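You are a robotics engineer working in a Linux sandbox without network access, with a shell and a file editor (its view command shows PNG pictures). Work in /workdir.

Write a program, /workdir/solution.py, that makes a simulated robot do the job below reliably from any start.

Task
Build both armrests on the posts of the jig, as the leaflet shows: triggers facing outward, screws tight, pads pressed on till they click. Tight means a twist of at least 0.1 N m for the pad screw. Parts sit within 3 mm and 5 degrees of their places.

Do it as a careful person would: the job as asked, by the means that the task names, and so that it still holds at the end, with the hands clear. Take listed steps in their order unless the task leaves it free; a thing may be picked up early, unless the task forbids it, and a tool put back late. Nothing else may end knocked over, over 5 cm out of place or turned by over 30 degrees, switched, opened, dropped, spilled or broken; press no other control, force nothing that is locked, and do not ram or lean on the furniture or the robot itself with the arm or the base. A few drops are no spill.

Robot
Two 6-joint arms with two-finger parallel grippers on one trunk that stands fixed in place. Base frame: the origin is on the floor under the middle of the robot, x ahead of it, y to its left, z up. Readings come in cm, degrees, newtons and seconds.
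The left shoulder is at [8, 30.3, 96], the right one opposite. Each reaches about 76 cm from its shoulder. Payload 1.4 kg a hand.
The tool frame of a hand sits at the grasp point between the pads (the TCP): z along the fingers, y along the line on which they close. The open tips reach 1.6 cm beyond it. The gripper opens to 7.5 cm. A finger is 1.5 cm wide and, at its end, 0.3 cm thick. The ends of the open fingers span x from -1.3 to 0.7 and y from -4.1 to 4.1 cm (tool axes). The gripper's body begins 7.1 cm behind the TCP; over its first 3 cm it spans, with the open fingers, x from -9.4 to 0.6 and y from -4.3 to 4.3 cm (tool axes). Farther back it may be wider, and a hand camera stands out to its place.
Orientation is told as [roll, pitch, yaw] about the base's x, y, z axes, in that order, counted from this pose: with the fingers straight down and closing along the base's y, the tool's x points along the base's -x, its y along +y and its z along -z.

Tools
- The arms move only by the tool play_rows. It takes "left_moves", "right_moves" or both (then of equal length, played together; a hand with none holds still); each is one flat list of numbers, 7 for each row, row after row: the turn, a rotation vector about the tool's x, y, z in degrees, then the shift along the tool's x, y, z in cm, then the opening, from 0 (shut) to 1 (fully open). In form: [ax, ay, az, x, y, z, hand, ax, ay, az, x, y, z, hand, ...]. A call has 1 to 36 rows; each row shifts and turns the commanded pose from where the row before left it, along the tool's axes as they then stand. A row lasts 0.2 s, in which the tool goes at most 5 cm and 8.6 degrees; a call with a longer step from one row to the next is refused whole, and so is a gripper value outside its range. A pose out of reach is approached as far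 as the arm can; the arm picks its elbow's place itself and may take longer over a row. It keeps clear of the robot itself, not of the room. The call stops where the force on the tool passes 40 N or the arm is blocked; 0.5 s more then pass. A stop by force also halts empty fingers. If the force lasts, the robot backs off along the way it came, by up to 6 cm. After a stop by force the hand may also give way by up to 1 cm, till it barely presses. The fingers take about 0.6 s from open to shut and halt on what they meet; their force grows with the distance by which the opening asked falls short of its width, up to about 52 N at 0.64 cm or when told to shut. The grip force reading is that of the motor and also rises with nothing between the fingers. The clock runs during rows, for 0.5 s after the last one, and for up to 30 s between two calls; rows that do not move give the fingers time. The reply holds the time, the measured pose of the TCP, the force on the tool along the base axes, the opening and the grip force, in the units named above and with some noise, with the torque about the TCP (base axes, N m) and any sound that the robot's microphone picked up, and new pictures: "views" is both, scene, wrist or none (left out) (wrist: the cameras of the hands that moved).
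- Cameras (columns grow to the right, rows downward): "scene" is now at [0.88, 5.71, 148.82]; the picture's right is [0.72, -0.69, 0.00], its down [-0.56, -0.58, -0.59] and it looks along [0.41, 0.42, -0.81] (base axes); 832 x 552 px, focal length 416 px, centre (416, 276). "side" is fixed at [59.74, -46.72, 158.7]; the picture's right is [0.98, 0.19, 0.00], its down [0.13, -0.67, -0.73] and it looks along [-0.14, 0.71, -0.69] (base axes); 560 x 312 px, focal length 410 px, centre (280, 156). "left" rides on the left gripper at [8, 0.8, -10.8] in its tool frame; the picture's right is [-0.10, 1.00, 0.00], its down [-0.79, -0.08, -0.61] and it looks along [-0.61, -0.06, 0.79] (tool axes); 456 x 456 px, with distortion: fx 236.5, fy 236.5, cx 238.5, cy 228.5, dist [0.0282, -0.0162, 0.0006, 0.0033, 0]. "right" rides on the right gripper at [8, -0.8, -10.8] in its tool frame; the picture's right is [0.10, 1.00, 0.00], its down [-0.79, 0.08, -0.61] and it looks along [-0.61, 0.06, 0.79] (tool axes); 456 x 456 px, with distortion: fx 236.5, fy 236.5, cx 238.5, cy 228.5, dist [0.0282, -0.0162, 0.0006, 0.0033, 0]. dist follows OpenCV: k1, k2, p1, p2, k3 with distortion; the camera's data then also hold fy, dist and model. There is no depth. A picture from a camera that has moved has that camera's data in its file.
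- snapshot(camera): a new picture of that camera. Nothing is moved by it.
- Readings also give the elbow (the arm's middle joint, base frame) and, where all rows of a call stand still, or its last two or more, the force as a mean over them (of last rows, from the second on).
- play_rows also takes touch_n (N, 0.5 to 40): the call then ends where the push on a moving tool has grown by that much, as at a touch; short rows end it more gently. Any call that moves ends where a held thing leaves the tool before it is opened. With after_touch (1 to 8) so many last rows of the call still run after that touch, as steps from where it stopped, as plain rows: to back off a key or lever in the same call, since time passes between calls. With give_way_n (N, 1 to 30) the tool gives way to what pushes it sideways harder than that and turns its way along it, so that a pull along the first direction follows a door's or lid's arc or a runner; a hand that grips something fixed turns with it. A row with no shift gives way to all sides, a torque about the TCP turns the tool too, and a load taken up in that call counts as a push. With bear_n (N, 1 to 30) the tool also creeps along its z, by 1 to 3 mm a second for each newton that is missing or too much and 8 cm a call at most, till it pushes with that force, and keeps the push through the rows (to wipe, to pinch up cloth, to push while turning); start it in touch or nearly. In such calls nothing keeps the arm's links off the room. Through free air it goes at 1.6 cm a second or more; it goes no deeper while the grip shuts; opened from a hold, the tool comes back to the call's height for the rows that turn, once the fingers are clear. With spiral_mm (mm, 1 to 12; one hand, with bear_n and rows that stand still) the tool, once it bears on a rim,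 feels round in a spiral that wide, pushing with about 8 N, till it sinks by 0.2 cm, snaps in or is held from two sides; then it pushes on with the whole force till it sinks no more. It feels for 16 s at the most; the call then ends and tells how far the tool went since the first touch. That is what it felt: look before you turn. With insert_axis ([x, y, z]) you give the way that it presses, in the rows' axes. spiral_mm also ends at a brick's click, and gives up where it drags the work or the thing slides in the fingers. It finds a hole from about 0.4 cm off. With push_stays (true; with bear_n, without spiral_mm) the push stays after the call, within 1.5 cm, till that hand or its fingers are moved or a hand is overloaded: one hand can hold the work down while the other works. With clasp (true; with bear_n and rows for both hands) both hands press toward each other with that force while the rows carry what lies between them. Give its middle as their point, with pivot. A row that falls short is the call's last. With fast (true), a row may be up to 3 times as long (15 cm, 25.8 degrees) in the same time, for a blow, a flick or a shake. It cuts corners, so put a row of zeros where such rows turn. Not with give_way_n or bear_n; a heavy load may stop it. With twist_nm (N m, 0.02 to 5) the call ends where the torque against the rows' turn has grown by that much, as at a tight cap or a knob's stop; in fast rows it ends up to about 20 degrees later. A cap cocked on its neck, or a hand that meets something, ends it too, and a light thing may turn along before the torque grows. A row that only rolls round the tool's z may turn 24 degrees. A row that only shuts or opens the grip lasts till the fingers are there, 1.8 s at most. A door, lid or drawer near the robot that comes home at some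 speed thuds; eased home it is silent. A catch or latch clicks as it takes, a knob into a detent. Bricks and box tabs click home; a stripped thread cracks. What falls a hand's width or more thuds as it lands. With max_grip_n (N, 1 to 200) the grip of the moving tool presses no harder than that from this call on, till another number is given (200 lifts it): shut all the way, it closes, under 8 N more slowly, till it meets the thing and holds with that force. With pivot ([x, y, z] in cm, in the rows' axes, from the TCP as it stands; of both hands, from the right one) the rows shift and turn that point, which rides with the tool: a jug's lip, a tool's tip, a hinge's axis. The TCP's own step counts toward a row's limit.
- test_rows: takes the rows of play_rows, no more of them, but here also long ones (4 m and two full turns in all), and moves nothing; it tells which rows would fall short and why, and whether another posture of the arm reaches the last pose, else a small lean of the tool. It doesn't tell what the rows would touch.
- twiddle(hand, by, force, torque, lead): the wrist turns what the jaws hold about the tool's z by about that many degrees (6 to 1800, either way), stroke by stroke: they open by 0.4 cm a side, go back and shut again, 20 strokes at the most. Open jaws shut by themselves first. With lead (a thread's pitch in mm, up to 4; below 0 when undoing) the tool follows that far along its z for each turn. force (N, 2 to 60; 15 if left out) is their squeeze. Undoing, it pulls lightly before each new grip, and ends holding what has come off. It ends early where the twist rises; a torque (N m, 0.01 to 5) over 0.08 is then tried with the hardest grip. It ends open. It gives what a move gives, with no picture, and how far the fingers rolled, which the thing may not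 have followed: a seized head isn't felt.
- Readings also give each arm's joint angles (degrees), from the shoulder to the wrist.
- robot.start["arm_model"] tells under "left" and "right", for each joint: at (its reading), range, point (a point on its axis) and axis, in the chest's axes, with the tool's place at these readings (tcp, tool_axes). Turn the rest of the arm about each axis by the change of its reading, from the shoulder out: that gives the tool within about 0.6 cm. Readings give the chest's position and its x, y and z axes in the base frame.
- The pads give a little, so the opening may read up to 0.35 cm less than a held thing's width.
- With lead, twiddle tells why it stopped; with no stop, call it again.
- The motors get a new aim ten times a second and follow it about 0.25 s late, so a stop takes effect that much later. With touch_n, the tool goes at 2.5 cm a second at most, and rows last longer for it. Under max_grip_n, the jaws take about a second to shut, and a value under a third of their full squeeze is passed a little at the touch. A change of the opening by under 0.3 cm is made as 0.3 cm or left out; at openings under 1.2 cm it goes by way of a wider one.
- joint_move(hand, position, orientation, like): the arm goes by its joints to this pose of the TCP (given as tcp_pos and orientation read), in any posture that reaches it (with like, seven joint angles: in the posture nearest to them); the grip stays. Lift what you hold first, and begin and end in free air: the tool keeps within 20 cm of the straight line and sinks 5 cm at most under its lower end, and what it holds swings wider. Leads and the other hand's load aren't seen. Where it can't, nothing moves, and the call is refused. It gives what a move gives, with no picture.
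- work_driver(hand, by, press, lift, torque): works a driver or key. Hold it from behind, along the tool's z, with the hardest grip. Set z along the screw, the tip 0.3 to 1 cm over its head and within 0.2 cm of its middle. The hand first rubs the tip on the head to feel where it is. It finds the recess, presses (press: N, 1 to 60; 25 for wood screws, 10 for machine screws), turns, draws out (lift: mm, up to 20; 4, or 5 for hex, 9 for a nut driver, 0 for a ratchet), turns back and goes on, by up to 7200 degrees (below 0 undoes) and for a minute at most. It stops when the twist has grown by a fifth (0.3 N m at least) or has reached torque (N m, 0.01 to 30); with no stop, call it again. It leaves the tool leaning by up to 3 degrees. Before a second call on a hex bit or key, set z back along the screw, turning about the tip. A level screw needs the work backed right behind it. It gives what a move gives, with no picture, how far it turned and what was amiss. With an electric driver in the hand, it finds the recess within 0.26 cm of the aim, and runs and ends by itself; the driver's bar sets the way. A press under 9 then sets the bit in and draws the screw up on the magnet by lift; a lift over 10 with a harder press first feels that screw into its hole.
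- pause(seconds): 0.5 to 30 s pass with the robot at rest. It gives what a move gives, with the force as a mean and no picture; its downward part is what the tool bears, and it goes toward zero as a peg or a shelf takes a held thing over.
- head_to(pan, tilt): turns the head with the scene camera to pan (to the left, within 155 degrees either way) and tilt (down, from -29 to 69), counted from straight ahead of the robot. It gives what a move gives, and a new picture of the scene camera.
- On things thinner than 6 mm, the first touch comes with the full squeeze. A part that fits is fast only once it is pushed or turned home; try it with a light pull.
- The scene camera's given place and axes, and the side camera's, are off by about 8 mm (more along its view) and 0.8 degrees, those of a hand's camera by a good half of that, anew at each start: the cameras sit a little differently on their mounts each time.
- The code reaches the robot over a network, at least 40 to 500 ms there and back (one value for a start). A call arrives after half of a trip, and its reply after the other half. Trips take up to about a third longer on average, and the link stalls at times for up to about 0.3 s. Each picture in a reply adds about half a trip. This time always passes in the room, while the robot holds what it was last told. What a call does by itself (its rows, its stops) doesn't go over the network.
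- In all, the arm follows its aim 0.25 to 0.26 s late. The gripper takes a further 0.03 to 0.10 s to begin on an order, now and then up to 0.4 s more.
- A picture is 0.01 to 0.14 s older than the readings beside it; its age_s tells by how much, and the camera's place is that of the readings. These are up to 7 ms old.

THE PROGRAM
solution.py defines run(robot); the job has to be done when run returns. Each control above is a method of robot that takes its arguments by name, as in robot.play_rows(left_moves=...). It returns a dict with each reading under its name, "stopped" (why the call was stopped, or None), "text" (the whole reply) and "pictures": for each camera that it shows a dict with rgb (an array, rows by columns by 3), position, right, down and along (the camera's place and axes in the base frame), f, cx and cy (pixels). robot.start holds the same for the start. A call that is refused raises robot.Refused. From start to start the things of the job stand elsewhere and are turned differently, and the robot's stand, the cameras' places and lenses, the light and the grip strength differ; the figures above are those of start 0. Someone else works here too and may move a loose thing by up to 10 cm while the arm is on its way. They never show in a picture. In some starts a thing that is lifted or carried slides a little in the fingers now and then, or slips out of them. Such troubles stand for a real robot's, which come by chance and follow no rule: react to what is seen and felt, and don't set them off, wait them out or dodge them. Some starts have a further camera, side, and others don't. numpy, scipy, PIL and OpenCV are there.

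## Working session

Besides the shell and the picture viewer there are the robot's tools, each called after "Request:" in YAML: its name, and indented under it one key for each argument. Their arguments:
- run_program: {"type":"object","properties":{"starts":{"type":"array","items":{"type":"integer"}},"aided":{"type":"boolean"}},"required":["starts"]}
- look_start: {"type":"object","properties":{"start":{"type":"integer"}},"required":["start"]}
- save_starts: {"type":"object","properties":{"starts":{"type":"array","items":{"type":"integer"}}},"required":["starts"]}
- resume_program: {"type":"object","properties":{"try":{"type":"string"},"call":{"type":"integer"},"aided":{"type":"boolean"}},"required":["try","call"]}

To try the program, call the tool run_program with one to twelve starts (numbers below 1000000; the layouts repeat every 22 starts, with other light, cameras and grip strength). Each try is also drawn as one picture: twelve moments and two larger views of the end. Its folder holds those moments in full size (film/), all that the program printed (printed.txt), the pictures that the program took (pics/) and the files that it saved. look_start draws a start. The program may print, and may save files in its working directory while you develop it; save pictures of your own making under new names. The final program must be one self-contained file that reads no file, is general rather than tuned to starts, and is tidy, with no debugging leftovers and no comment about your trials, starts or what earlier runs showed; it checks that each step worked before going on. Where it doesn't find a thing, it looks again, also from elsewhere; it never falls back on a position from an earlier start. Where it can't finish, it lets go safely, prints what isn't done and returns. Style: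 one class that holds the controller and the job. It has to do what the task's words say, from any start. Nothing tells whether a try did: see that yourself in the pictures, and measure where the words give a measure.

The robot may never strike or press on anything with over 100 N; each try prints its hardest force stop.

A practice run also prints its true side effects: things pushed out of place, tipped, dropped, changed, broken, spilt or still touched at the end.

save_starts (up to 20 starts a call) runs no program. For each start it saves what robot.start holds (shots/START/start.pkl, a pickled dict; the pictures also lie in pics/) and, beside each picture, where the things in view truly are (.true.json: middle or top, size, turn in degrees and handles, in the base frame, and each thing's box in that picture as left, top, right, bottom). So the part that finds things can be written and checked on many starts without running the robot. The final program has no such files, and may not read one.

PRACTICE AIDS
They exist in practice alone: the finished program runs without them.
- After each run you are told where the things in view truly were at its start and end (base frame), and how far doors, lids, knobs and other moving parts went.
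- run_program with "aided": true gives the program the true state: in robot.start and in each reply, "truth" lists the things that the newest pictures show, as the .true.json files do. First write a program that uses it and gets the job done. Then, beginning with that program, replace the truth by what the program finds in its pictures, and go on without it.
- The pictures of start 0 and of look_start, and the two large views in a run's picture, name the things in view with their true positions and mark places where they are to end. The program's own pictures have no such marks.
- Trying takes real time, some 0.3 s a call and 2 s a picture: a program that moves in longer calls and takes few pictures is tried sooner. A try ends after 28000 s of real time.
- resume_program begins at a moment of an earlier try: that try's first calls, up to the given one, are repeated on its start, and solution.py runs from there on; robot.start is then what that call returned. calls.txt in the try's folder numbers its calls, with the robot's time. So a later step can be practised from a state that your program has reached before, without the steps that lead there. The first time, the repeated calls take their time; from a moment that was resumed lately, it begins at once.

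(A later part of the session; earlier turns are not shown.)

Request:
run_program:
  starts: [22,7,12,14,15,17,18,19,20,21,26,32]
  aided: true

```text
start 22: the program ran to its end; ended at 2254 s after 880 calls; force stops 0; side effects: ar drivers power is still touched; picture: runs/056_start22/film.png
truly, at the start (base frame, cm): arm column middle [53.2, 47.9, 78.2], turned 48.0 degrees; height trigger middle [26.8, 25.3, 74.8], turned 42.0 degrees; trigger spring middle [38.7, 48.8, 74.9], turned 171.0 degrees; pad plate middle [36.1, 60.2, 74.5], turned -79.0 degrees; arm column middle [47.5, 9.8, 78.2], turned -137.0 degrees; height trigger middle [32.9, 18.8, 74.8], turned -41.0 degrees; trigger spring middle [41.4, 15.6, 74.9], turned 41.0 degrees; pad plate middle [64.1, 21.6, 74.5], turned 52.0 degrees; pad screw middle [26.5, 30.7, 74.4], turned -60.0 degrees; pad screw middle [55.6, 20.0, 74.4], turned -3.0 degrees; arm pad middle [14.4, 65.3, 75.4], turned 147.0 degrees; pad screw middle [47.1, 15.9, 74.4], turned -155.0 degrees; pad screw middle [60.9, 37.3, 74.4], turned -163.0 degrees; arm pad middle [79.4, 14.6, 75.4], turned 148.0 degrees
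truly, at the end (base frame, cm): arm column middle [43.6, 42.1, 81.7], turned 135.0 degrees; height trigger middle [42.6, 43.1, 85.1], turned 136.0 degrees; trigger spring middle [43.6, 42.1, 85.8], turned -180.0 degrees; pad plate middle [43.5, 42.0, 86.4], turned -45.0 degrees; arm column middle [53.4, 32.2, 81.7], turned -46.0 degrees; height trigger middle [54.4, 31.2, 85.1], turned -45.0 degrees; trigger spring middle [53.5, 32.1, 85.8], turned 92.0 degrees; pad plate middle [53.4, 32.2, 86.4], turned 137.0 degrees; pad screw middle [50.9, 29.7, 86.3], turned -122.0 degrees; arm pad middle [14.4, 65.3, 75.4], turned 147.0 degrees; pad screw middle [46.1, 44.7, 85.7], turned 135.0 degrees; pad screw middle [41.0, 39.6, 86.3], turned -155.0 degrees; arm pad middle [79.4, 14.6, 75.4], turned 148.0 degrees; electric cross screwdriver middle [71.6, 37.1, 101.2], turned -49.0 degrees; way bar (green end pushed in: it drives in; red: o middle [71.8, 36.7, 96.1], slid to 0.5 (shut -0.5, open 0.5); electric cross screwdriver shaft middle [72.8, 37.0, 90.9], turned to -11356.6 degrees (shut 0.0, open 360.0)
truly, parts that move: way bar (green end pushed in: it drives in; red: o slides from -5 (shut) to 5 (open) mm: 5 at the start, 5 to 5 on the way, 5 at the end; electric cross screwdriver shaft turns from 0 (shut) to 360 (open) degrees: 0 at the start, -11356.6 to 0 on the way, -11356.6 at the end
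Setback while trying to tighten the screws: a screw does not come tight
Setback while trying to tighten the screws: the left arm was stopped: out of reach
Setback while trying to tighten the screws: the left arm was stopped: out of reach
Setback while trying to tighten the screws: the left arm was stopped: out of reach

start 7: the program ran to its end; ended at 2453 s after 927 calls; force stops 0; side effects: ar pad0 is still touched; picture: runs/056_start7/film.png
truly, at the start (base frame, cm): arm column middle [45.8, 10.3, 78.2], turned -106.0 degrees; height trigger middle [33.4, 2.4, 74.8], turned -93.0 degrees; trigger spring middle [55.2, 11.0, 74.9], turned 106.0 degrees; pad plate middle [55.7, 19.2, 74.5], turned -86.0 degrees; arm column middle [48.7, -23.8, 78.2], turned -83.0 degrees; height trigger middle [29.5, -31.9, 74.8], turned -118.0 degrees; trigger spring middle [45.2, 0.8, 74.9], turned -39.0 degrees; pad plate middle [53.6, -32.7, 74.5], turned -88.0 degrees; pad screw middle [32.0, 25.4, 74.4], turned 139.0 degrees; pad screw middle [57.1, 17.9, 75.1], turned 52.0 degrees; arm pad middle [51.8, 36.2, 75.4], turned 32.0 degrees; pad screw middle [28.7, 10.5, 74.4], turned 135.0 degrees; arm pad middle [55.3, -44.9, 75.4], turned 92.0 degrees; edge strip middle [54.1, -54.0, 74.4], turned -90.0 degrees; back slat middle [55.6, -59.0, 75.4], turned 0.0 degrees; back slat middle [55.6, -64.0, 75.4], turned 0.0 degrees
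truly, at the end (base frame, cm): arm column middle [55.6, -1.0, 81.7], turned 89.0 degrees; height trigger middle [55.6, -16.4, 85.1], turned -90.0 degrees; pad plate middle [55.6, -1.1, 86.4], turned 89.0 degrees; arm column middle [55.6, -15.0, 81.7], turned -90.0 degrees; height trigger middle [55.6, 0.3, 85.1], turned 89.0 degrees; pad plate middle [55.7, -15.0, 86.4], turned -90.0 degrees; arm pad middle [27.5, 3.8, 75.4], turned -30.0 degrees; arm pad middle [55.7, -15.0, 87.3], turned 90.0 degrees
truly, parts that move: way bar (green end pushed in: it drives in; red: o slides from -5 (shut) to 5 (open) mm: 5 at the start, 5 to 5 on the way, 5 at the end; electric cross screwdriver shaft turns from 0 (shut) to 360 (open) degrees: 0 at the start, -16748.5 to 0.3 on the way, -16748.4 at the end
Setback while trying to mount a trigger: the trigger is no longer where it was

start 12: the program ran to its end; ended at 1993 s after 509 calls; force stops 0; side effects: none; picture: runs/056_start12/film.png
truly, at the start (base frame, cm): arm column middle [51.2, 33.4, 78.2], turned 56.0 degrees; height trigger middle [49.2, -26.6, 74.8], turned -43.0 degrees; trigger spring middle [51.1, -18.6, 74.9], turned 17.0 degrees; pad plate middle [59.3, 10.5, 74.5], turned -67.0 degrees; arm column middle [41.5, -28.9, 78.2], turned -162.0 degrees; height trigger middle [30.7, -30.3, 74.8], turned -26.0 degrees; pad plate middle [56.0, -37.4, 74.5], turned 74.0 degrees; pad screw middle [47.4, 11.0, 74.4], turned -39.0 degrees; pad screw middle [57.6, -34.8, 74.9], turned 63.0 degrees; arm pad middle [59.2, 21.4, 75.4], turned -94.0 degrees; pad screw middle [38.9, -8.9, 74.4], turned -150.0 degrees; arm pad middle [50.7, -51.3, 75.4], turned -85.0 degrees; short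 gas lift middle [41.6, 61.5, 84.1], turned -90.0 degrees; plate screw middle [38.5, 71.5, 75.8], turned -90.0 degrees; cross screwdriver middle [60.5, 60.2, 84.1], turned -90.0 degrees; plate screw middle [41.9, 71.5, 75.8], turned -90.0 degrees
truly, at the end (base frame, cm): arm column middle [60.6, -20.0, 81.7], turned -90.0 degrees; height trigger middle [60.5, -4.7, 85.1], turned 89.0 degrees; pad plate middle [59.3, 10.5, 74.5], turned -67.0 degrees; arm column middle [60.6, -6.0, 81.7], turned 89.0 degrees; height trigger middle [60.6, -21.3, 85.1], turned -90.0 degrees; trigger spring middle [20.6, 5.4, 74.9], turned 74.0 degrees; pad plate middle [56.0, -37.4, 74.5], turned 74.0 degrees; pad screw middle [47.4, 11.0, 74.4], turned -39.0 degrees; arm pad middle [59.2, 21.4, 75.4], turned -94.0 degrees; pad screw middle [38.9, -8.9, 74.4], turned -150.0 degrees; arm pad middle [50.7, -51.3, 75.4], turned -85.0 degrees; cross screwdriver middle [75.0, -37.3, 84.1], turned -90.0 degrees; electric cross screwdriver middle [75.0, -28.8, 89.9], turned -90.0 degrees; edge strip middle [59.1, -59.0, 74.4], turned -90.0 degrees; back slat middle [60.6, -64.0, 75.4], turned 0.0 degrees; back slat middle [60.6, -69.0, 75.4], turned 0.0 degrees
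truly, parts that move: way bar (green end pushed in: it drives in; red: o slides from -5 (shut) to 5 (open) mm: 5 at the start, 5 to 5 on the way, 5 at the end; electric cross screwdriver shaft turns from 0 (shut) to 360 (open) degrees: 0 at the start, 0 to 0 on the way, -0 at the end
Setback while trying to mount a column: the column is not in the fingers
Setback while trying to mount a spring: the spring is no longer where it was
Setback while trying to mount a spring: no spring was found
Setback while trying to mount a spring: no spring was found

start 14: the program ran to its end; ended at 1406 s after 528 calls; force stops 0; side effects: none; picture: runs/056_start14/film.png
truly, at the start (base frame, cm): arm column middle [54.2, 31.7, 78.2], turned -125.0 degrees; height trigger middle [42.3, 20.0, 74.8], turned -30.0 degrees; trigger spring middle [31.6, 13.2, 74.9], turned 105.0 degrees; pad plate middle [57.7, 21.4, 74.5], turned -102.0 degrees; arm column middle [57.4, -16.2, 78.2], turned 69.0 degrees; height trigger middle [43.8, -16.8, 74.8], turned 89.0 degrees; trigger spring middle [41.7, -26.1, 74.9], turned -49.0 degrees; pad plate middle [54.7, -25.4, 74.5], turned -86.0 degrees; pad screw middle [66.5, 13.4, 74.4], turned -91.0 degrees; pad screw middle [43.6, 14.0, 74.4], turned 78.0 degrees; arm pad middle [55.8, 49.9, 75.4], turned -115.0 degrees; pad screw middle [38.6, -12.0, 74.4], turned -152.0 degrees; arm pad middle [40.0, -36.8, 75.4], turned 82.0 degrees; short gas lift middle [36.6, 76.5, 84.1], turned -90.0 degrees; edge strip middle [54.1, -44.0, 74.4], turned -90.0 degrees; back slat middle [55.6, -49.0, 75.4], turned 0.0 degrees
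truly, at the end (base frame, cm): arm column middle [55.6, -5.0, 81.7], turned -90.0 degrees; height trigger middle [55.7, -6.3, 85.1], turned -90.0 degrees; pad plate middle [55.5, 9.1, 86.4], turned -88.0 degrees; arm column middle [55.6, 9.0, 81.7], turned 90.0 degrees; height trigger middle [55.6, 10.4, 85.1], turned 90.0 degrees; pad plate middle [55.7, -5.0, 86.4], turned -91.0 degrees; pad screw middle [64.3, 12.2, 74.4], turned -138.0 degrees; arm pad middle [55.8, 49.9, 75.4], turned -115.0 degrees; arm pad middle [40.0, -36.8, 75.4], turned 82.0 degrees; leaflet middle [83.1, 18.0, 87.3], turned -82.0 degrees; electric cross screwdriver middle [70.0, -13.8, 89.9], turned -90.0 degrees; cross screwdriver middle [70.0, -22.3, 84.1], turned -90.0 degrees
truly, parts that move: way bar (green end pushed in: it drives in; red: o slides from -5 (shut) to 5 (open) mm: 5 at the start, 5 to 5 on the way, 5 at the end; electric cross screwdriver shaft turns from 0 (shut) to 360 (open) degrees: 0 at the start, 0 to 0 on the way, 0 at the end
Setback while trying to mount a column: the screw is not in the fingers
Setback while trying to mount a screw: no grasp brings the screw to its place
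Setback while trying to mount a screw: no grasp brings the screw to its place
Setback while trying to mount a screw: no grasp brings the screw to its place

start 15: the program ran to its end; ended at 2652 s after 952 calls; force stops 0; side effects: ar drivers power is still touched; picture: runs/056_start15/film.png
truly, at the start (base frame, cm): arm column middle [53.0, 12.6, 78.2], turned -160.0 degrees; height trigger middle [28.6, 18.0, 74.8], turned -32.0 degrees; trigger spring middle [37.9, 25.6, 74.9], turned 23.0 degrees; pad plate middle [51.2, 24.0, 74.5], turned -90.0 degrees; arm column middle [44.3, -20.6, 78.2], turned 93.0 degrees; height trigger middle [31.6, -25.9, 74.8], turned 36.0 degrees; trigger spring middle [32.3, -20.9, 74.9], turned 37.0 degrees; pad plate middle [53.4, -29.0, 74.5], turned -87.0 degrees; pad screw middle [59.8, -19.1, 74.4], turned -14.0 degrees; pad screw middle [48.5, 3.3, 74.4], turned 9.0 degrees; arm pad middle [53.7, 39.2, 75.4], turned -43.0 degrees; pad screw middle [46.9, 23.7, 74.7], turned 77.0 degrees; pad screw middle [37.8, -15.6, 74.4], turned 172.0 degrees; arm pad middle [40.6, -40.0, 75.4], turned -109.0 degrees; short gas lift middle [36.6, 71.5, 84.1], turned -90.0 degrees; cross screwdriver middle [55.5, 70.2, 84.1], turned -90.0 degrees
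truly, at the end (base frame, cm): arm column middle [55.6, -10.0, 81.7], turned -92.0 degrees; height trigger middle [55.5, -11.4, 85.1], turned -92.0 degrees; trigger spring middle [55.5, -10.1, 85.9], turned -21.0 degrees; pad plate middle [55.4, 4.0, 86.4], turned -90.0 degrees; arm column middle [55.6, 4.0, 81.7], turned 89.0 degrees; height trigger middle [55.6, 5.3, 85.1], turned 89.0 degrees; trigger spring middle [55.5, 4.0, 85.8], turned 75.0 degrees; pad plate middle [55.5, -10.0, 86.5], turned -92.0 degrees; pad screw middle [51.9, -9.9, 85.7], turned 6.0 degrees; pad screw middle [59.2, 3.9, 85.7], turned -146.0 degrees; arm pad middle [53.7, 39.2, 75.4], turned -43.0 degrees; pad screw middle [59.1, -10.1, 85.7], turned 61.0 degrees; pad screw middle [52.0, 4.0, 85.7], turned -39.0 degrees; arm pad middle [40.6, -40.0, 75.4], turned -109.0 degrees; way bar (green end pushed in: it drives in; red: o middle [51.6, -10.1, 96.5], slid to 0.5 (shut -0.5, open 0.5); electric cross screwdriver middle [52.1, -9.8, 101.6], turned -66.0 degrees
truly, parts that move: way bar (green end pushed in: it drives in; red: o slides from -5 (shut) to 5 (open) mm: 5 at the start, 5 to 5 on the way, 5 at the end; electric cross screwdriver shaft turns from 0 (shut) to 360 (open) degrees: 0 at the start, -7259.7 to 0.4 on the way, -7259.4 at the end

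start 17: the program ran to its end; ended at 1847 s after 336 calls; force stops 0; side effects: none; picture: runs/056_start17/film.png
truly, at the start (base frame, cm): arm column middle [58.3, 18.5, 78.2], turned 112.0 degrees; height trigger middle [36.2, 6.9, 74.8], turned -20.0 degrees; pad plate middle [36.8, 24.5, 74.5], turned -93.0 degrees; arm column middle [59.5, -18.9, 78.2], turned -171.0 degrees; height trigger middle [34.2, -30.4, 74.8], turned -33.0 degrees; trigger spring middle [44.5, -35.6, 74.9], turned 90.0 degrees; pad plate middle [56.1, -33.2, 74.5], turned -64.0 degrees; pad screw middle [41.4, 23.1, 75.1], turned 52.0 degrees; pad screw middle [38.6, -1.1, 74.4], turned -107.0 degrees; arm pad middle [47.4, 39.5, 75.4], turned -152.0 degrees; pad screw middle [43.0, -28.9, 74.4], turned -89.0 degrees; pad screw middle [47.5, 11.9, 74.4], turned 122.0 degrees; arm pad middle [37.9, -17.3, 75.4], turned 114.0 degrees; edge strip middle [54.1, -49.0, 74.4], turned -90.0 degrees; back slat middle [55.6, -54.0, 75.4], turned 0.0 degrees; back slat middle [55.6, -59.0, 75.4], turned 0.0 degrees
truly, at the end (base frame, cm): arm column middle [64.3, 14.0, 76.4], turned 66.0 degrees; height trigger middle [36.2, 6.9, 74.8], turned -20.0 degrees; trigger spring middle [27.4, 12.2, 74.9], turned -9.0 degrees; pad plate middle [36.8, 24.5, 74.5], turned -93.0 degrees; arm column middle [55.6, -10.0, 81.7], turned -90.0 degrees; height trigger middle [38.2, -39.4, 74.8], turned -31.0 degrees; trigger spring middle [44.5, -35.6, 74.9], turned 90.0 degrees; pad plate middle [56.1, -33.2, 74.5], turned -64.0 degrees; pad screw middle [41.4, 23.1, 75.1], turned 52.0 degrees; arm pad middle [47.4, 39.5, 75.4], turned -152.0 degrees; arm pad middle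 [37.9, -17.3, 75.4], turned 114.0 degrees; back slat middle [55.6, -54.0, 75.4], turned 0.0 degrees; edge strip middle [54.1, -49.0, 74.4], turned -90.0 degrees; back slat middle [55.6, -59.0, 75.4], turned 0.0 degrees; back slat middle [55.6, -64.0, 75.4], turned 0.0 degrees; back slat middle [55.6, -69.0, 75.4], turned 0.0 degrees
truly, parts that move: way bar (green end pushed in: it drives in; red: o slides from -5 (shut) to 5 (open) mm: 5 at the start, 5 to 5 on the way, 5 at the end; electric cross screwdriver shaft turns from 0 (shut) to 360 (open) degrees: 0 at the start, 0 to 0 on the way, 0 at the end
Setback while trying to mount a column: no column was found
Setback while trying to mount a column: no column was found
Setback while trying to mount a column: no column was found
Setback while trying to mount a column: no column was found

start 18: the program ran to its end; ended at 1501 s after 275 calls; force stops 0; side effects: none; picture: runs/056_start18/film.png
truly, at the start (base frame, cm): arm column middle [42.8, 54.7, 78.2], turned -59.0 degrees; height trigger middle [27.1, 40.0, 74.8], turned 83.0 degrees; trigger spring middle [24.6, 48.5, 74.9], turned -162.0 degrees; pad plate middle [35.4, 57.8, 74.5], turned -49.0 degrees; arm column middle [61.9, 29.3, 78.2], turned -139.0 degrees; height trigger middle [51.9, 12.4, 74.8], turned 131.0 degrees; trigger spring middle [51.4, 21.3, 74.9], turned -9.0 degrees; pad plate middle [67.9, 17.9, 74.5], turned -40.0 degrees; arm pad middle [19.0, 68.9, 75.4], turned 148.0 degrees; pad screw middle [20.8, 33.7, 74.4], turned 34.0 degrees; pad screw middle [52.1, 6.1, 74.4], turned 134.0 degrees; arm pad middle [64.1, -0.5, 75.4], turned -57.0 degrees; electric cross screwdriver middle [69.8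, 36.2, 89.9], turned -45.0 degrees
truly, at the end (base frame, cm): arm column middle [53.5, 32.2, 81.7], turned -45.0 degrees; height trigger middle [27.1, 40.0, 74.8], turned 83.0 degrees; trigger spring middle [24.6, 48.5, 74.9], turned -162.0 degrees; pad plate middle [35.4, 57.8, 74.5], turned -49.0 degrees; arm column middle [68.9, 19.8, 79.3], turned -167.0 degrees; height trigger middle [51.9, 12.4, 74.8], turned 131.0 degrees; pad plate middle [67.9, 17.9, 74.5], turned -40.0 degrees; arm pad middle [19.0, 68.9, 75.4], turned 148.0 degrees; arm pad middle [64.1, -0.5, 75.4], turned -57.0 degrees; leaflet middle [49.6, 74.4, 87.3], turned -41.0 degrees; cross screwdriver middle [-3.4, 88.9, 84.1], turned -45.0 degrees; way bar (green end pushed in: it drives in; red: o middle [-9.7, 94.6, 84.8], slid to 0.5 (shut -0.5, open 0.5); electric cross screwdriver middle [-9.4, 94.9, 89.9], turned -45.0 degrees; short gas lift middle [-17.6, 76.4, 84.1], turned -45.0 degrees
truly, parts that move: way bar (green end pushed in: it drives in; red: o slides from -5 (shut) to 5 (open) mm: 5 at the start, 5 to 5 on the way, 5 at the end; electric cross screwdriver shaft turns from 0 (shut) to 360 (open) degrees: 0 at the start, 0 to 0 on the way, 0 at the end
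Setback while trying to mount a column: no column was found
Setback while trying to mount a column: no column was found
Setback while trying to mount a column: no column was found
Setback while trying to mount a column: no column was found

start 19: the program ran to its end; ended at 2996 s after 603 calls; force stops 0; side effects: none; picture: runs/056_start19/film.png
truly, at the start (base frame, cm): arm column middle [49.5, 39.4, 78.2], turned -4.0 degrees; height trigger middle [34.6, 22.5, 74.8], turned 14.0 degrees; trigger spring middle [48.1, -6.7, 74.9], turned 94.0 degrees; pad plate middle [61.2, 22.3, 74.5], turned -94.0 degrees; arm column middle [66.5, 2.7, 78.2], turned -164.0 degrees; height trigger middle [33.0, -0.1, 74.8], turned 43.0 degrees; trigger spring middle [53.7, -45.3, 74.9], turned 122.0 degrees; pad plate middle [48.3, -27.9, 74.5], turned -95.0 degrees; pad screw middle [42.8, 7.9, 74.4], turned 46.0 degrees; pad screw middle [57.1, -20.2, 74.4], turned -56.0 degrees; arm pad middle [64.6, 39.9, 75.4], turned 11.0 degrees; pad screw middle [36.8, -14.0, 74.4], turned -141.0 degrees; pad screw middle [38.6, 18.4, 74.4], turned 140.0 degrees; arm pad middle [49.7, -36.8, 75.4], turned 90.0 degrees; electric cross screwdriver middle [70.0, -18.8, 89.9], turned -90.0 degrees; cross screwdriver middle [70.0, -27.3, 84.1], turned -90.0 degrees
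truly, at the end (base frame, cm): arm column middle [55.6, 4.0, 81.7], turned 89.0 degrees; height trigger middle [55.6, 5.3, 85.1], turned 89.0 degrees; trigger spring middle [55.5, 3.9, 85.8], turned 116.0 degrees; pad plate middle [61.2, 22.3, 74.5], turned -94.0 degrees; arm column middle [55.6, -10.0, 81.7], turned -90.0 degrees; height trigger middle [55.6, -11.4, 85.1], turned -91.0 degrees; trigger spring middle [53.7, -45.3, 74.9], turned 122.0 degrees; pad plate middle [48.3, -27.9, 74.5], turned -95.0 degrees; pad screw middle [42.8, 7.9, 74.4], turned 46.0 degrees; arm pad middle [64.6, 39.9, 75.4], turned 11.0 degrees; pad screw middle [36.8, -14.0, 74.4], turned -141.0 degrees; pad screw middle [38.6, 18.4, 74.4], turned 140.0 degrees; arm pad middle [49.7, -36.8, 75.4], turned 90.0 degrees; way bar (green end pushed in: it drives in; red: o middle [69.5, -18.8, 84.8], slid to 0.5 (shut -0.5, open 0.5); electric cross screwdriver middle [70.0, -18.8, 89.9], turned -90.0 degrees; leaflet middle [84.7, 3.7, 87.3], turned -87.0 degrees
truly, parts that move: electric cross screwdriver shaft turns from 0 (shut) to 360 (open) degrees: 0 at the start, 0 to 0 on the way, 0 at the end; way bar (green end pushed in: it drives in; red: o slides from -5 (shut) to 5 (open) mm: 5 at the start, 5 to 5 on the way, 5 at the end
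Setback while trying to mount a spring: no spring was found
Setback while trying to mount a spring: no spring was found
Setback while trying to mount a spring: no spring was found
Setback while trying to mount a spring: no spring was found

start 20: the program ran to its end; ended at 592 s after 109 calls; force stops 0; side effects: none; picture: runs/056_start20/film.png
truly, at the start (base frame, cm): arm column middle [58.1, 15.9, 78.2], turned 70.0 degrees; height trigger middle [46.6, 5.9, 74.8], turned -129.0 degrees; trigger spring middle [35.9, -17.0, 74.9], turned 69.0 degrees; pad plate middle [38.2, 17.0, 74.5], turned -21.0 degrees; arm column middle [34.9, -24.5, 78.2], turned 6.0 degrees; height trigger middle [37.2, 3.9, 74.8], turned 120.0 degrees; trigger spring middle [27.1, -22.5, 74.9], turned 118.0 degrees; pad plate middle [53.8, -27.9, 74.5], turned -62.0 degrees; pad screw middle [42.1, -24.4, 74.4], turned 158.0 degrees; pad screw middle [24.1, -29.8, 74.4], turned 137.0 degrees; arm pad middle [47.1, 39.8, 75.4], turned -120.0 degrees; pad screw middle [42.4, -20.6, 74.4], turned 77.0 degrees; pad screw middle [23.1, -22.0, 74.4], turned 115.0 degrees; arm pad middle [44.6, -44.1, 75.4], turned -113.0 degrees; short gas lift middle [36.6, 66.5, 84.1], turned -90.0 degrees; cross screwdriver middle [55.5, 65.2, 84.1], turned -90.0 degrees
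truly, at the end (base frame, cm): arm column middle [58.1, 15.9, 78.2], turned 70.0 degrees; height trigger middle [46.6, 5.9, 74.8], turned -129.0 degrees; trigger spring middle [35.9, -17.0, 74.9], turned 69.0 degrees; pad plate middle [38.2, 17.0, 74.5], turned -21.0 degrees; arm column middle [23.6, -30.6, 76.5], turned -179.0 degrees; height trigger middle [37.2, 3.9, 74.8], turned 120.0 degrees; trigger spring middle [27.1, -22.5, 74.9], turned 118.0 degrees; pad plate middle [53.8, -27.9, 74.5], turned -62.0 degrees; arm pad middle [47.1, 39.8, 75.4], turned -120.0 degrees; arm pad middle [44.6, -44.1, 75.4], turned -113.0 degrees
truly, parts that move: way bar (green end pushed in: it drives in; red: o slides from -5 (shut) to 5 (open) mm: 5 at the start, 5 to 5 on the way, 5 at the end; electric cross screwdriver shaft turns from 0 (shut) to 360 (open) degrees: 0 at the start, 0 to 0 on the way, 0 at the end
Setback while trying to find the parts: the left arm was stopped: out of reach
Setback while trying to find the parts: the left arm was stopped: out of reach
Setback while trying to find the parts: the left arm was stopped: out of reach
Setback while trying to find the parts: the left arm was stopped: out of reach

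start 21: the program ran to its end; ended at 2568 s after 1025 calls; force stops 0; side effects: ar drivers power is still touched; picture: runs/056_start21/film.png
truly, at the start (base frame, cm): arm column middle [32.5, 24.0, 78.2], turned 176.0 degrees; height trigger middle [40.8, 31.3, 74.8], turned -73.0 degrees; trigger spring middle [50.9, 33.9, 74.9], turned 138.0 degrees; pad plate middle [49.3, 42.0, 74.5], turned -87.0 degrees; arm column middle [58.8, -3.2, 78.2], turned -113.0 degrees; height trigger middle [35.0, 9.9, 74.8], turned -79.0 degrees; trigger spring middle [50.5, -2.1, 74.9], turned -106.0 degrees; pad plate middle [36.6, -17.3, 74.5], turned -168.0 degrees; pad screw middle [28.9, 35.7, 74.4], turned 45.0 degrees; pad screw middle [65.4, 16.9, 74.4], turned 120.0 degrees; arm pad middle [39.7, 60.0, 75.4], turned -169.0 degrees; pad screw middle [63.7, 20.2, 74.4], turned -100.0 degrees; pad screw middle [47.2, -8.5, 74.4], turned 124.0 degrees; arm pad middle [60.7, -21.3, 75.4], turned -78.0 degrees; back slat middle [55.6, -39.0, 75.4], turned 0.0 degrees; back slat middle [55.6, -44.0, 75.4], turned 0.0 degrees
truly, at the end (base frame, cm): arm column middle [55.6, 10.0, 81.7], turned -91.0 degrees; height trigger middle [55.6, 25.3, 85.1], turned 88.0 degrees; trigger spring middle [55.6, 23.9, 85.8], turned 128.0 degrees; pad plate middle [55.5, 24.0, 86.4], turned -90.0 degrees; arm column middle [55.6, 24.0, 81.7], turned 89.0 degrees; height trigger middle [55.5, 8.6, 85.1], turned -91.0 degrees; trigger spring middle [55.5, 10.0, 85.8], turned -107.0 degrees; pad plate middle [55.5, 10.0, 86.4], turned -92.0 degrees; arm pad middle [39.7, 60.0, 75.4], turned -169.0 degrees; pad screw middle [59.2, 9.9, 85.7], turned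 102.0 degrees; pad screw middle [52.0, 10.0, 86.3], turned 179.0 degrees; arm pad middle [60.7, -21.3, 75.4], turned -78.0 degrees; way bar (green end pushed in: it drives in; red: o middle [58.7, 10.0, 98.4], slid to 0.5 (shut -0.5, open 0.5); electric cross screwdriver middle [59.1, 9.9, 103.4], turned -111.0 degrees; electric cross screwdriver shaft middle [59.2, 9.7, 93.0], turned to -7084.5 degrees (shut 0.0, open 360.0); cross screwdriver middle [70.0, -7.3, 84.1], turned -90.0 degrees
truly, parts that move: way bar (green end pushed in: it drives in; red: o slides from -5 (shut) to 5 (open) mm: 5 at the start, 5 to 5 on the way, 5 at the end; electric cross screwdriver shaft turns from 0 (shut) to 360 (open) degrees: 0 at the start, -7084.5 to 0 on the way, -7084.5 at the end
Setback while trying to mount a column: no column was found

start 26: the program ran to its end; ended at 2009 s after 363 calls; force stops 0; side effects: none; picture: runs/056_start26/film.png
truly, at the start (base frame, cm): arm column middle [58.1, 27.5, 78.2], turned 154.0 degrees; height trigger middle [36.6, 5.4, 74.8], turned 42.0 degrees; trigger spring middle [48.6, 27.9, 74.9], turned 7.0 degrees; pad plate middle [35.7, 20.1, 74.5], turned -159.0 degrees; arm column middle [62.6, -35.0, 78.2], turned 179.0 degrees; height trigger middle [46.5, 14.4, 74.8], turned 38.0 degrees; trigger spring middle [37.1, -11.1, 74.9], turned 28.0 degrees; pad plate middle [57.0, -25.0, 74.5], turned -92.0 degrees; pad screw middle [47.9, -20.2, 74.4], turned -49.0 degrees; arm pad middle [42.5, 46.0, 75.4], turned 128.0 degrees; pad screw middle [43.5, 20.3, 74.4], turned 167.0 degrees; pad screw middle [46.7, -9.3, 74.4], turned 114.0 degrees; arm pad middle [47.2, -35.6, 75.4], turned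 -102.0 degrees; edge strip middle [59.1, -44.0, 74.4], turned -90.0 degrees; back slat middle [60.6, -49.0, 75.4], turned 0.0 degrees; back slat middle [60.6, -54.0, 75.4], turned 0.0 degrees
truly, at the end (base frame, cm): arm column middle [47.6, 23.2, 75.8], turned -173.0 degrees; height trigger middle [36.6, 5.4, 74.8], turned 42.0 degrees; pad plate middle [35.7, 20.1, 74.5], turned -159.0 degrees; arm column middle [60.6, 9.0, 81.7], turned 90.0 degrees; height trigger middle [46.5, 14.4, 74.8], turned 38.0 degrees; trigger spring middle [37.1, -11.1, 74.9], turned 28.0 degrees; pad plate middle [57.0, -25.0, 74.5], turned -92.0 degrees; pad screw middle [68.0, 8.5, 74.4], turned 56.0 degrees; arm pad middle [42.5, 46.0, 75.4], turned 128.0 degrees; arm pad middle [47.2, -35.6, 75.4], turned -102.0 degrees; short gas lift middle [41.6, 76.5, 84.1], turned -90.0 degrees; cross screwdriver middle [60.5, 75.3, 84.1], turned -90.0 degrees; electric cross screwdriver middle [60.5, 83.8, 89.9], turned -90.0 degrees
truly, parts that move: way bar (green end pushed in: it drives in; red: o slides from -5 (shut) to 5 (open) mm: 5 at the start, 5 to 5 on the way, 5 at the end; electric cross screwdriver shaft turns from 0 (shut) to 360 (open) degrees: 0 at the start, 0 to 0 on the way, 0 at the end
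Setback while trying to mount a column: no column was found
Setback while trying to mount a column: no column was found
Setback while trying to mount a column: no column was found
Setback while trying to mount a column: no column was found

start 32: the program ran to its end; ended at 2428 s after 1021 calls; force stops 0; side effects: ar pad0 is still touched; picture: runs/056_start32/film.png
truly, at the start (base frame, cm): arm column middle [43.3, 15.0, 78.2], turned -94.0 degrees; height trigger middle [24.2, 10.8, 74.8], turned 37.0 degrees; trigger spring middle [35.0, -10.2, 74.9], turned 34.0 degrees; pad plate middle [62.8, 21.9, 74.5], turned 91.0 degrees; arm column middle [66.1, -0.9, 78.2], turned 141.0 degrees; height trigger middle [35.3, -31.5, 74.8], turned -153.0 degrees; trigger spring middle [52.1, -28.6, 74.9], turned -121.0 degrees; pad plate middle [52.8, -19.8, 74.5], turned -96.0 degrees; pad screw middle [68.7, 8.6, 74.4], turned 41.0 degrees; pad screw middle [53.8, 17.3, 74.4], turned 104.0 degrees; arm pad middle [57.2, 38.6, 75.4], turned 39.0 degrees; pad screw middle [44.2, 24.4, 74.4], turned 46.0 degrees; pad screw middle [48.5, -13.7, 74.4], turned -100.0 degrees; arm pad middle [48.2, -39.3, 75.4], turned -83.0 degrees; short gas lift middle [36.6, 71.5, 84.1], turned -90.0 degrees; edge strip middle [54.1, -49.0, 74.4], turned -90.0 degrees
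truly, at the end (base frame, cm): arm column middle [55.6, -10.0, 81.7], turned -91.0 degrees; height trigger middle [55.5, -11.4, 85.1], turned -91.0 degrees; trigger spring middle [55.6, 4.0, 85.8], turned 53.0 degrees; pad plate middle [55.7, 4.0, 86.4], turned 88.0 degrees; arm column middle [55.6, 4.0, 81.7], turned 90.0 degrees; height trigger middle [55.5, 5.4, 85.1], turned 91.0 degrees; trigger spring middle [55.5, -10.1, 85.8], turned -73.0 degrees; pad plate middle [55.5, -10.0, 86.4], turned -90.0 degrees; pad screw middle [52.0, -9.9, 85.7], turned -35.0 degrees; pad screw middle [59.2, 4.0, 85.7], turned -62.0 degrees; arm pad middle [55.5, 3.9, 89.5], turned 90.0 degrees; pad screw middle [52.0, 4.0, 85.7], turned 6.0 degrees; arm pad middle [48.2, -39.3, 75.4], turned -83.0 degrees; electric cross screwdriver middle [70.1, -19.1, 89.9], turned -89.0 degrees; way bar (green end pushed in: it drives in; red: o middle [69.6, -18.9, 84.8], slid to 0.5 (shut -0.5, open 0.5); leaflet middle [83.9, 14.3, 87.3], turned -95.0 degrees
truly, parts that move: way bar (green end pushed in: it drives in; red: o slides from -5 (shut) to 5 (open) mm: 5 at the start, 5 to 5 on the way, 5 at the end; electric cross screwdriver shaft turns from 0 (shut) to 360 (open) degrees: 0 at the start, -9515 to 0.1 on the way, -9514.5 at the end
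Setback while trying to find the parts: the right arm was stopped: out of reach
Setback while trying to mount a screw: no grasp brings the screw to its place
Setback while trying to mount a screw: no grasp brings the screw to its place
```

```bash
cd /workdir; ls; wc src/*; python3 sm.py 056 2>&1 | cut -c1-260 | head -150
```

```text
__pycache__
ba1.pkl
ba1.py
ba2.py
cal.pkl
cal2.pkl
cands.pkl
cfg.py
column_err.npy
dev.json
dev.py
devb.py
dv.py
e1.py
e2.py
e3.py
e4.py
e5.py
ed.py
err1.py
err2.py
exp_body.py
fg1.py
fg2.py
full.py
hv.sh
hy.py
jigs.pkl
jigviews.pkl
kin.py
lay.py
lin.pkl
lp.py
mo.py
notes.txt
nt.sh
off.py
off2.py
ov.py
p1.py
pad_err.npy
pics
plate_err.npy
runs
scan.py
shape.py
shape2.py
sheet.py
shots
sim.py
sm.py
sm.sh
solution.py
spring_err.npy
src
src_v1
src_v2
src_v3
start0
sw.py
t1.py
t10.py
t11.py
t12.py
t13.py
t14.py
t15.py
t16.py
t17.py
t18.py
t19.py
t2.py
t20.py
t21.py
t22.py
t23.py
t24.py
t25.py
t26.py
t27.py
t28.py
t29.py
t3.py
t30.py
t31.py
t32.py
t33.py
t34.py
t35.py
t36.py
t37.py
t38.py
t39.py
t4.py
t40.py
t41.py
t42.py
t43.py
t44.py
t45.py
t46.py
t47.py
t48.py
t49.py
t5.py
t50.py
t51.py
t52.py
t53.py
t54.py
t55.py
t56.py
t57.py
t58.py
t59.py
t6.py
t60.py
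t61.py
t62.py
t63.py
t7.py
t70.py
t71.py
t72.py
t73.py
t74.py
t75.py
t76.py
t77.py
t8.py
t80.py
t81.py
t82.py
t83.py
t84.py
t85.py
t86.py
t87.py
t88.py
t89.py
t9.py
t90.py
tab.py
tr.py
trigger_err.npy
trk0.py
v
vis0.py
x1.py
x10.py
x11.py
x12.py
x13.py
x2.py
x3.py
x4.py
x5.py
x6.py
x7.py
x8.py
x9.py
   206   1176   8125 src/a_geo.py
   153   1303   8496 src/b1_shapes.py
    89    778   5797 src/b2_models.py
   268   1948  14702 src/b3_vision.py
   153   1077   8153 src/b4_detect.py
   331   2170  17956 src/c_motion.py
   317   2049  18275 src/d_look.py
    94    699   6036 src/e_plan.py
   435   2904  25646 src/f_job.py
   156    803   7681 src/g_main.py
  2202  14907 120867 total
056_7: inv39 G sc>~ coR1/28 co> coR1/28 
   !!132 the trigger is no longer where it was
   tr> trR2/48 trL6/77 spR1/39 spL1/23 pl> tip@359 plR1/40(@416 0.93 0.14 -0.00) plR1/28 scL2/47 scL3/59 sc> scR1/37 scR1/37(@649 0.69 0.27 0.72) T1 T3 T1 T1 pa> paR1/27 snap@917 HALTED @927 t=2453 real=2701 cpu=225
056_12: inv42 G sp>~ N@51 co> N@87 stop@97(5 (right hand): the held thing left the tool; the comma) 
   !!97 the column is not in the fingers
   coR1/33 co> coR1/26 tr>~ tr>~ trR3/54 tr> trR1/34 spR1/33 
   !!359 the spring is no longer where it was
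   N@402 
   !!436 no spring was found
   
   !!509 no spring was found
   HALTED @509 t=1993 real=1687 cpu=212
056_14: inv40 G sc>~ stop@49(2 (left hand): the held thing left the tool; the comman) 
   !!50 the screw is not in the fingers
   coL1/32 coR1/31 trR1/27 trL2/33 spR1/33 spL1/35 plL1/35 pl> tip@309 plR1/43 scL1/29(@396 0.61 0.24 0.68) scR2/47 scR3/66 
   !!521 no grasp brings the screw to its place
   
   !!525 no grasp brings the screw to its place
   
   !!528 no grasp brings the screw to its place
   HALTED @528 t=1406 real=1445 cpu=198
056_15: inv88 G sc>~ coR1/28 co> coR1/40 trR1/39 trL2/37 spL1/41 spR1/42(@369 0.82 0.14 0.07) pl> tip@382 plR1/47 plL1/36(@482 0.90 0.14 -0.01) sc> sc>~ scL5/105 sc> scL4/81 sc> scR1/30 scR3/61 T1 T1 T1 HALTED @952 t=2652 real=2702 cpu=285
056_17: inv62 G sp>~ co>~ coR1/34 
   !!185 no column was found
   
   !!234 no column was found
   
   !!285 no column was found
   
   !!336 no column was found
   HALTED @336 t=1847 real=1488 cpu=218
056_18: inv68 G sc>~ coL1/30 
   !!150 no column was found
   
   !!196 no column was found
   
   !!239 no column was found
   
   !!275 no column was found
   HALTED @275 t=1501 real=1250 cpu=204
056_19: inv59 co>~ coR1/27 coL1/29 trR2/26 trL1/29(@202 0.85 0.12 0.08) spR1/30 
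   !!303 no spring was found
   N@380 
   !!425 no spring was found
   
   !!499 no spring was found
   
   !!603 no spring was found
   HALTED @603 t=2996 real=2289 cpu=361
056_20: 
   !!44 the left arm was stopped: out of reach
   
   !!54 the left arm was stopped: out of reach
   
   !!73 the left arm was stopped: out of reach
   
   !!109 the left arm was stopped: out of reach
   HALTED @109 t=592 real=506 cpu=86
056_21: inv35 G sc> G sc> coL1/26 
   !!150 no column was found
   co> coL1/33 trL1/22 tr> trL1/22 spL1/28 spL10/221 plL1/26(@550 0.96 0.12 -0.03) plL1/50 sc> sc> scL1/44(@678 0.75 0.26 0.62) scL1/30(@710 0.68 0.22 0.63) scL5/100 scL1/34 T1 T1 HALTED @1025 t=2568 real=2703 cpu=266
056_22: inv70 G sc>~ coL1/34 co>~ coL1/26 trL4/50 trL2/54 spL1/37 spL1/28 pl> tip@368 pl>~ plL1/25 plL1/40 sc> sc> sc>~ scL6/89 scL1/29 scL1/31 scL3/68 
   !!871 a screw does not come tight
   
   !!878 the left arm was stopped: out of reach
   
   !!879 the left arm was stopped: out of reach
   
   !!880 the left arm was stopped: out of reach
   HALTED @880 t=2254 real=2290 cpu=243
056_26: inv74 co>~ coL1/28 
   !!188 no column was found
   
   !!241 no column was found
   
   !!300 no column was found
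   
   !!363 no column was found
   HALTED @363 t=2009 real=1550 cpu=231
056_32: 
   !!29 the right arm was stopped: out of reach
   inv37 G sc>~ coR2/39 co>~ coL1/32 trR4/57 tr> trL1/33 spR1/34 spL1/29 plL1/32(@369 0.88 0.14 -0.01) plR1/31 
   !!404 no grasp brings the screw to its place
   sc> sc> sc> 
   !!459 no grasp brings the screw to its place
   scL3/67(@529 0.78 0.27 0.73) scR2/56 scL10/170 sc>~ sc> scR1/41 T1 stop@906(2 (right hand): the arm was blocked; the commanded pose) T1 T1 T1 HALTED @1021 t=2428 real=2705 cpu=308
```

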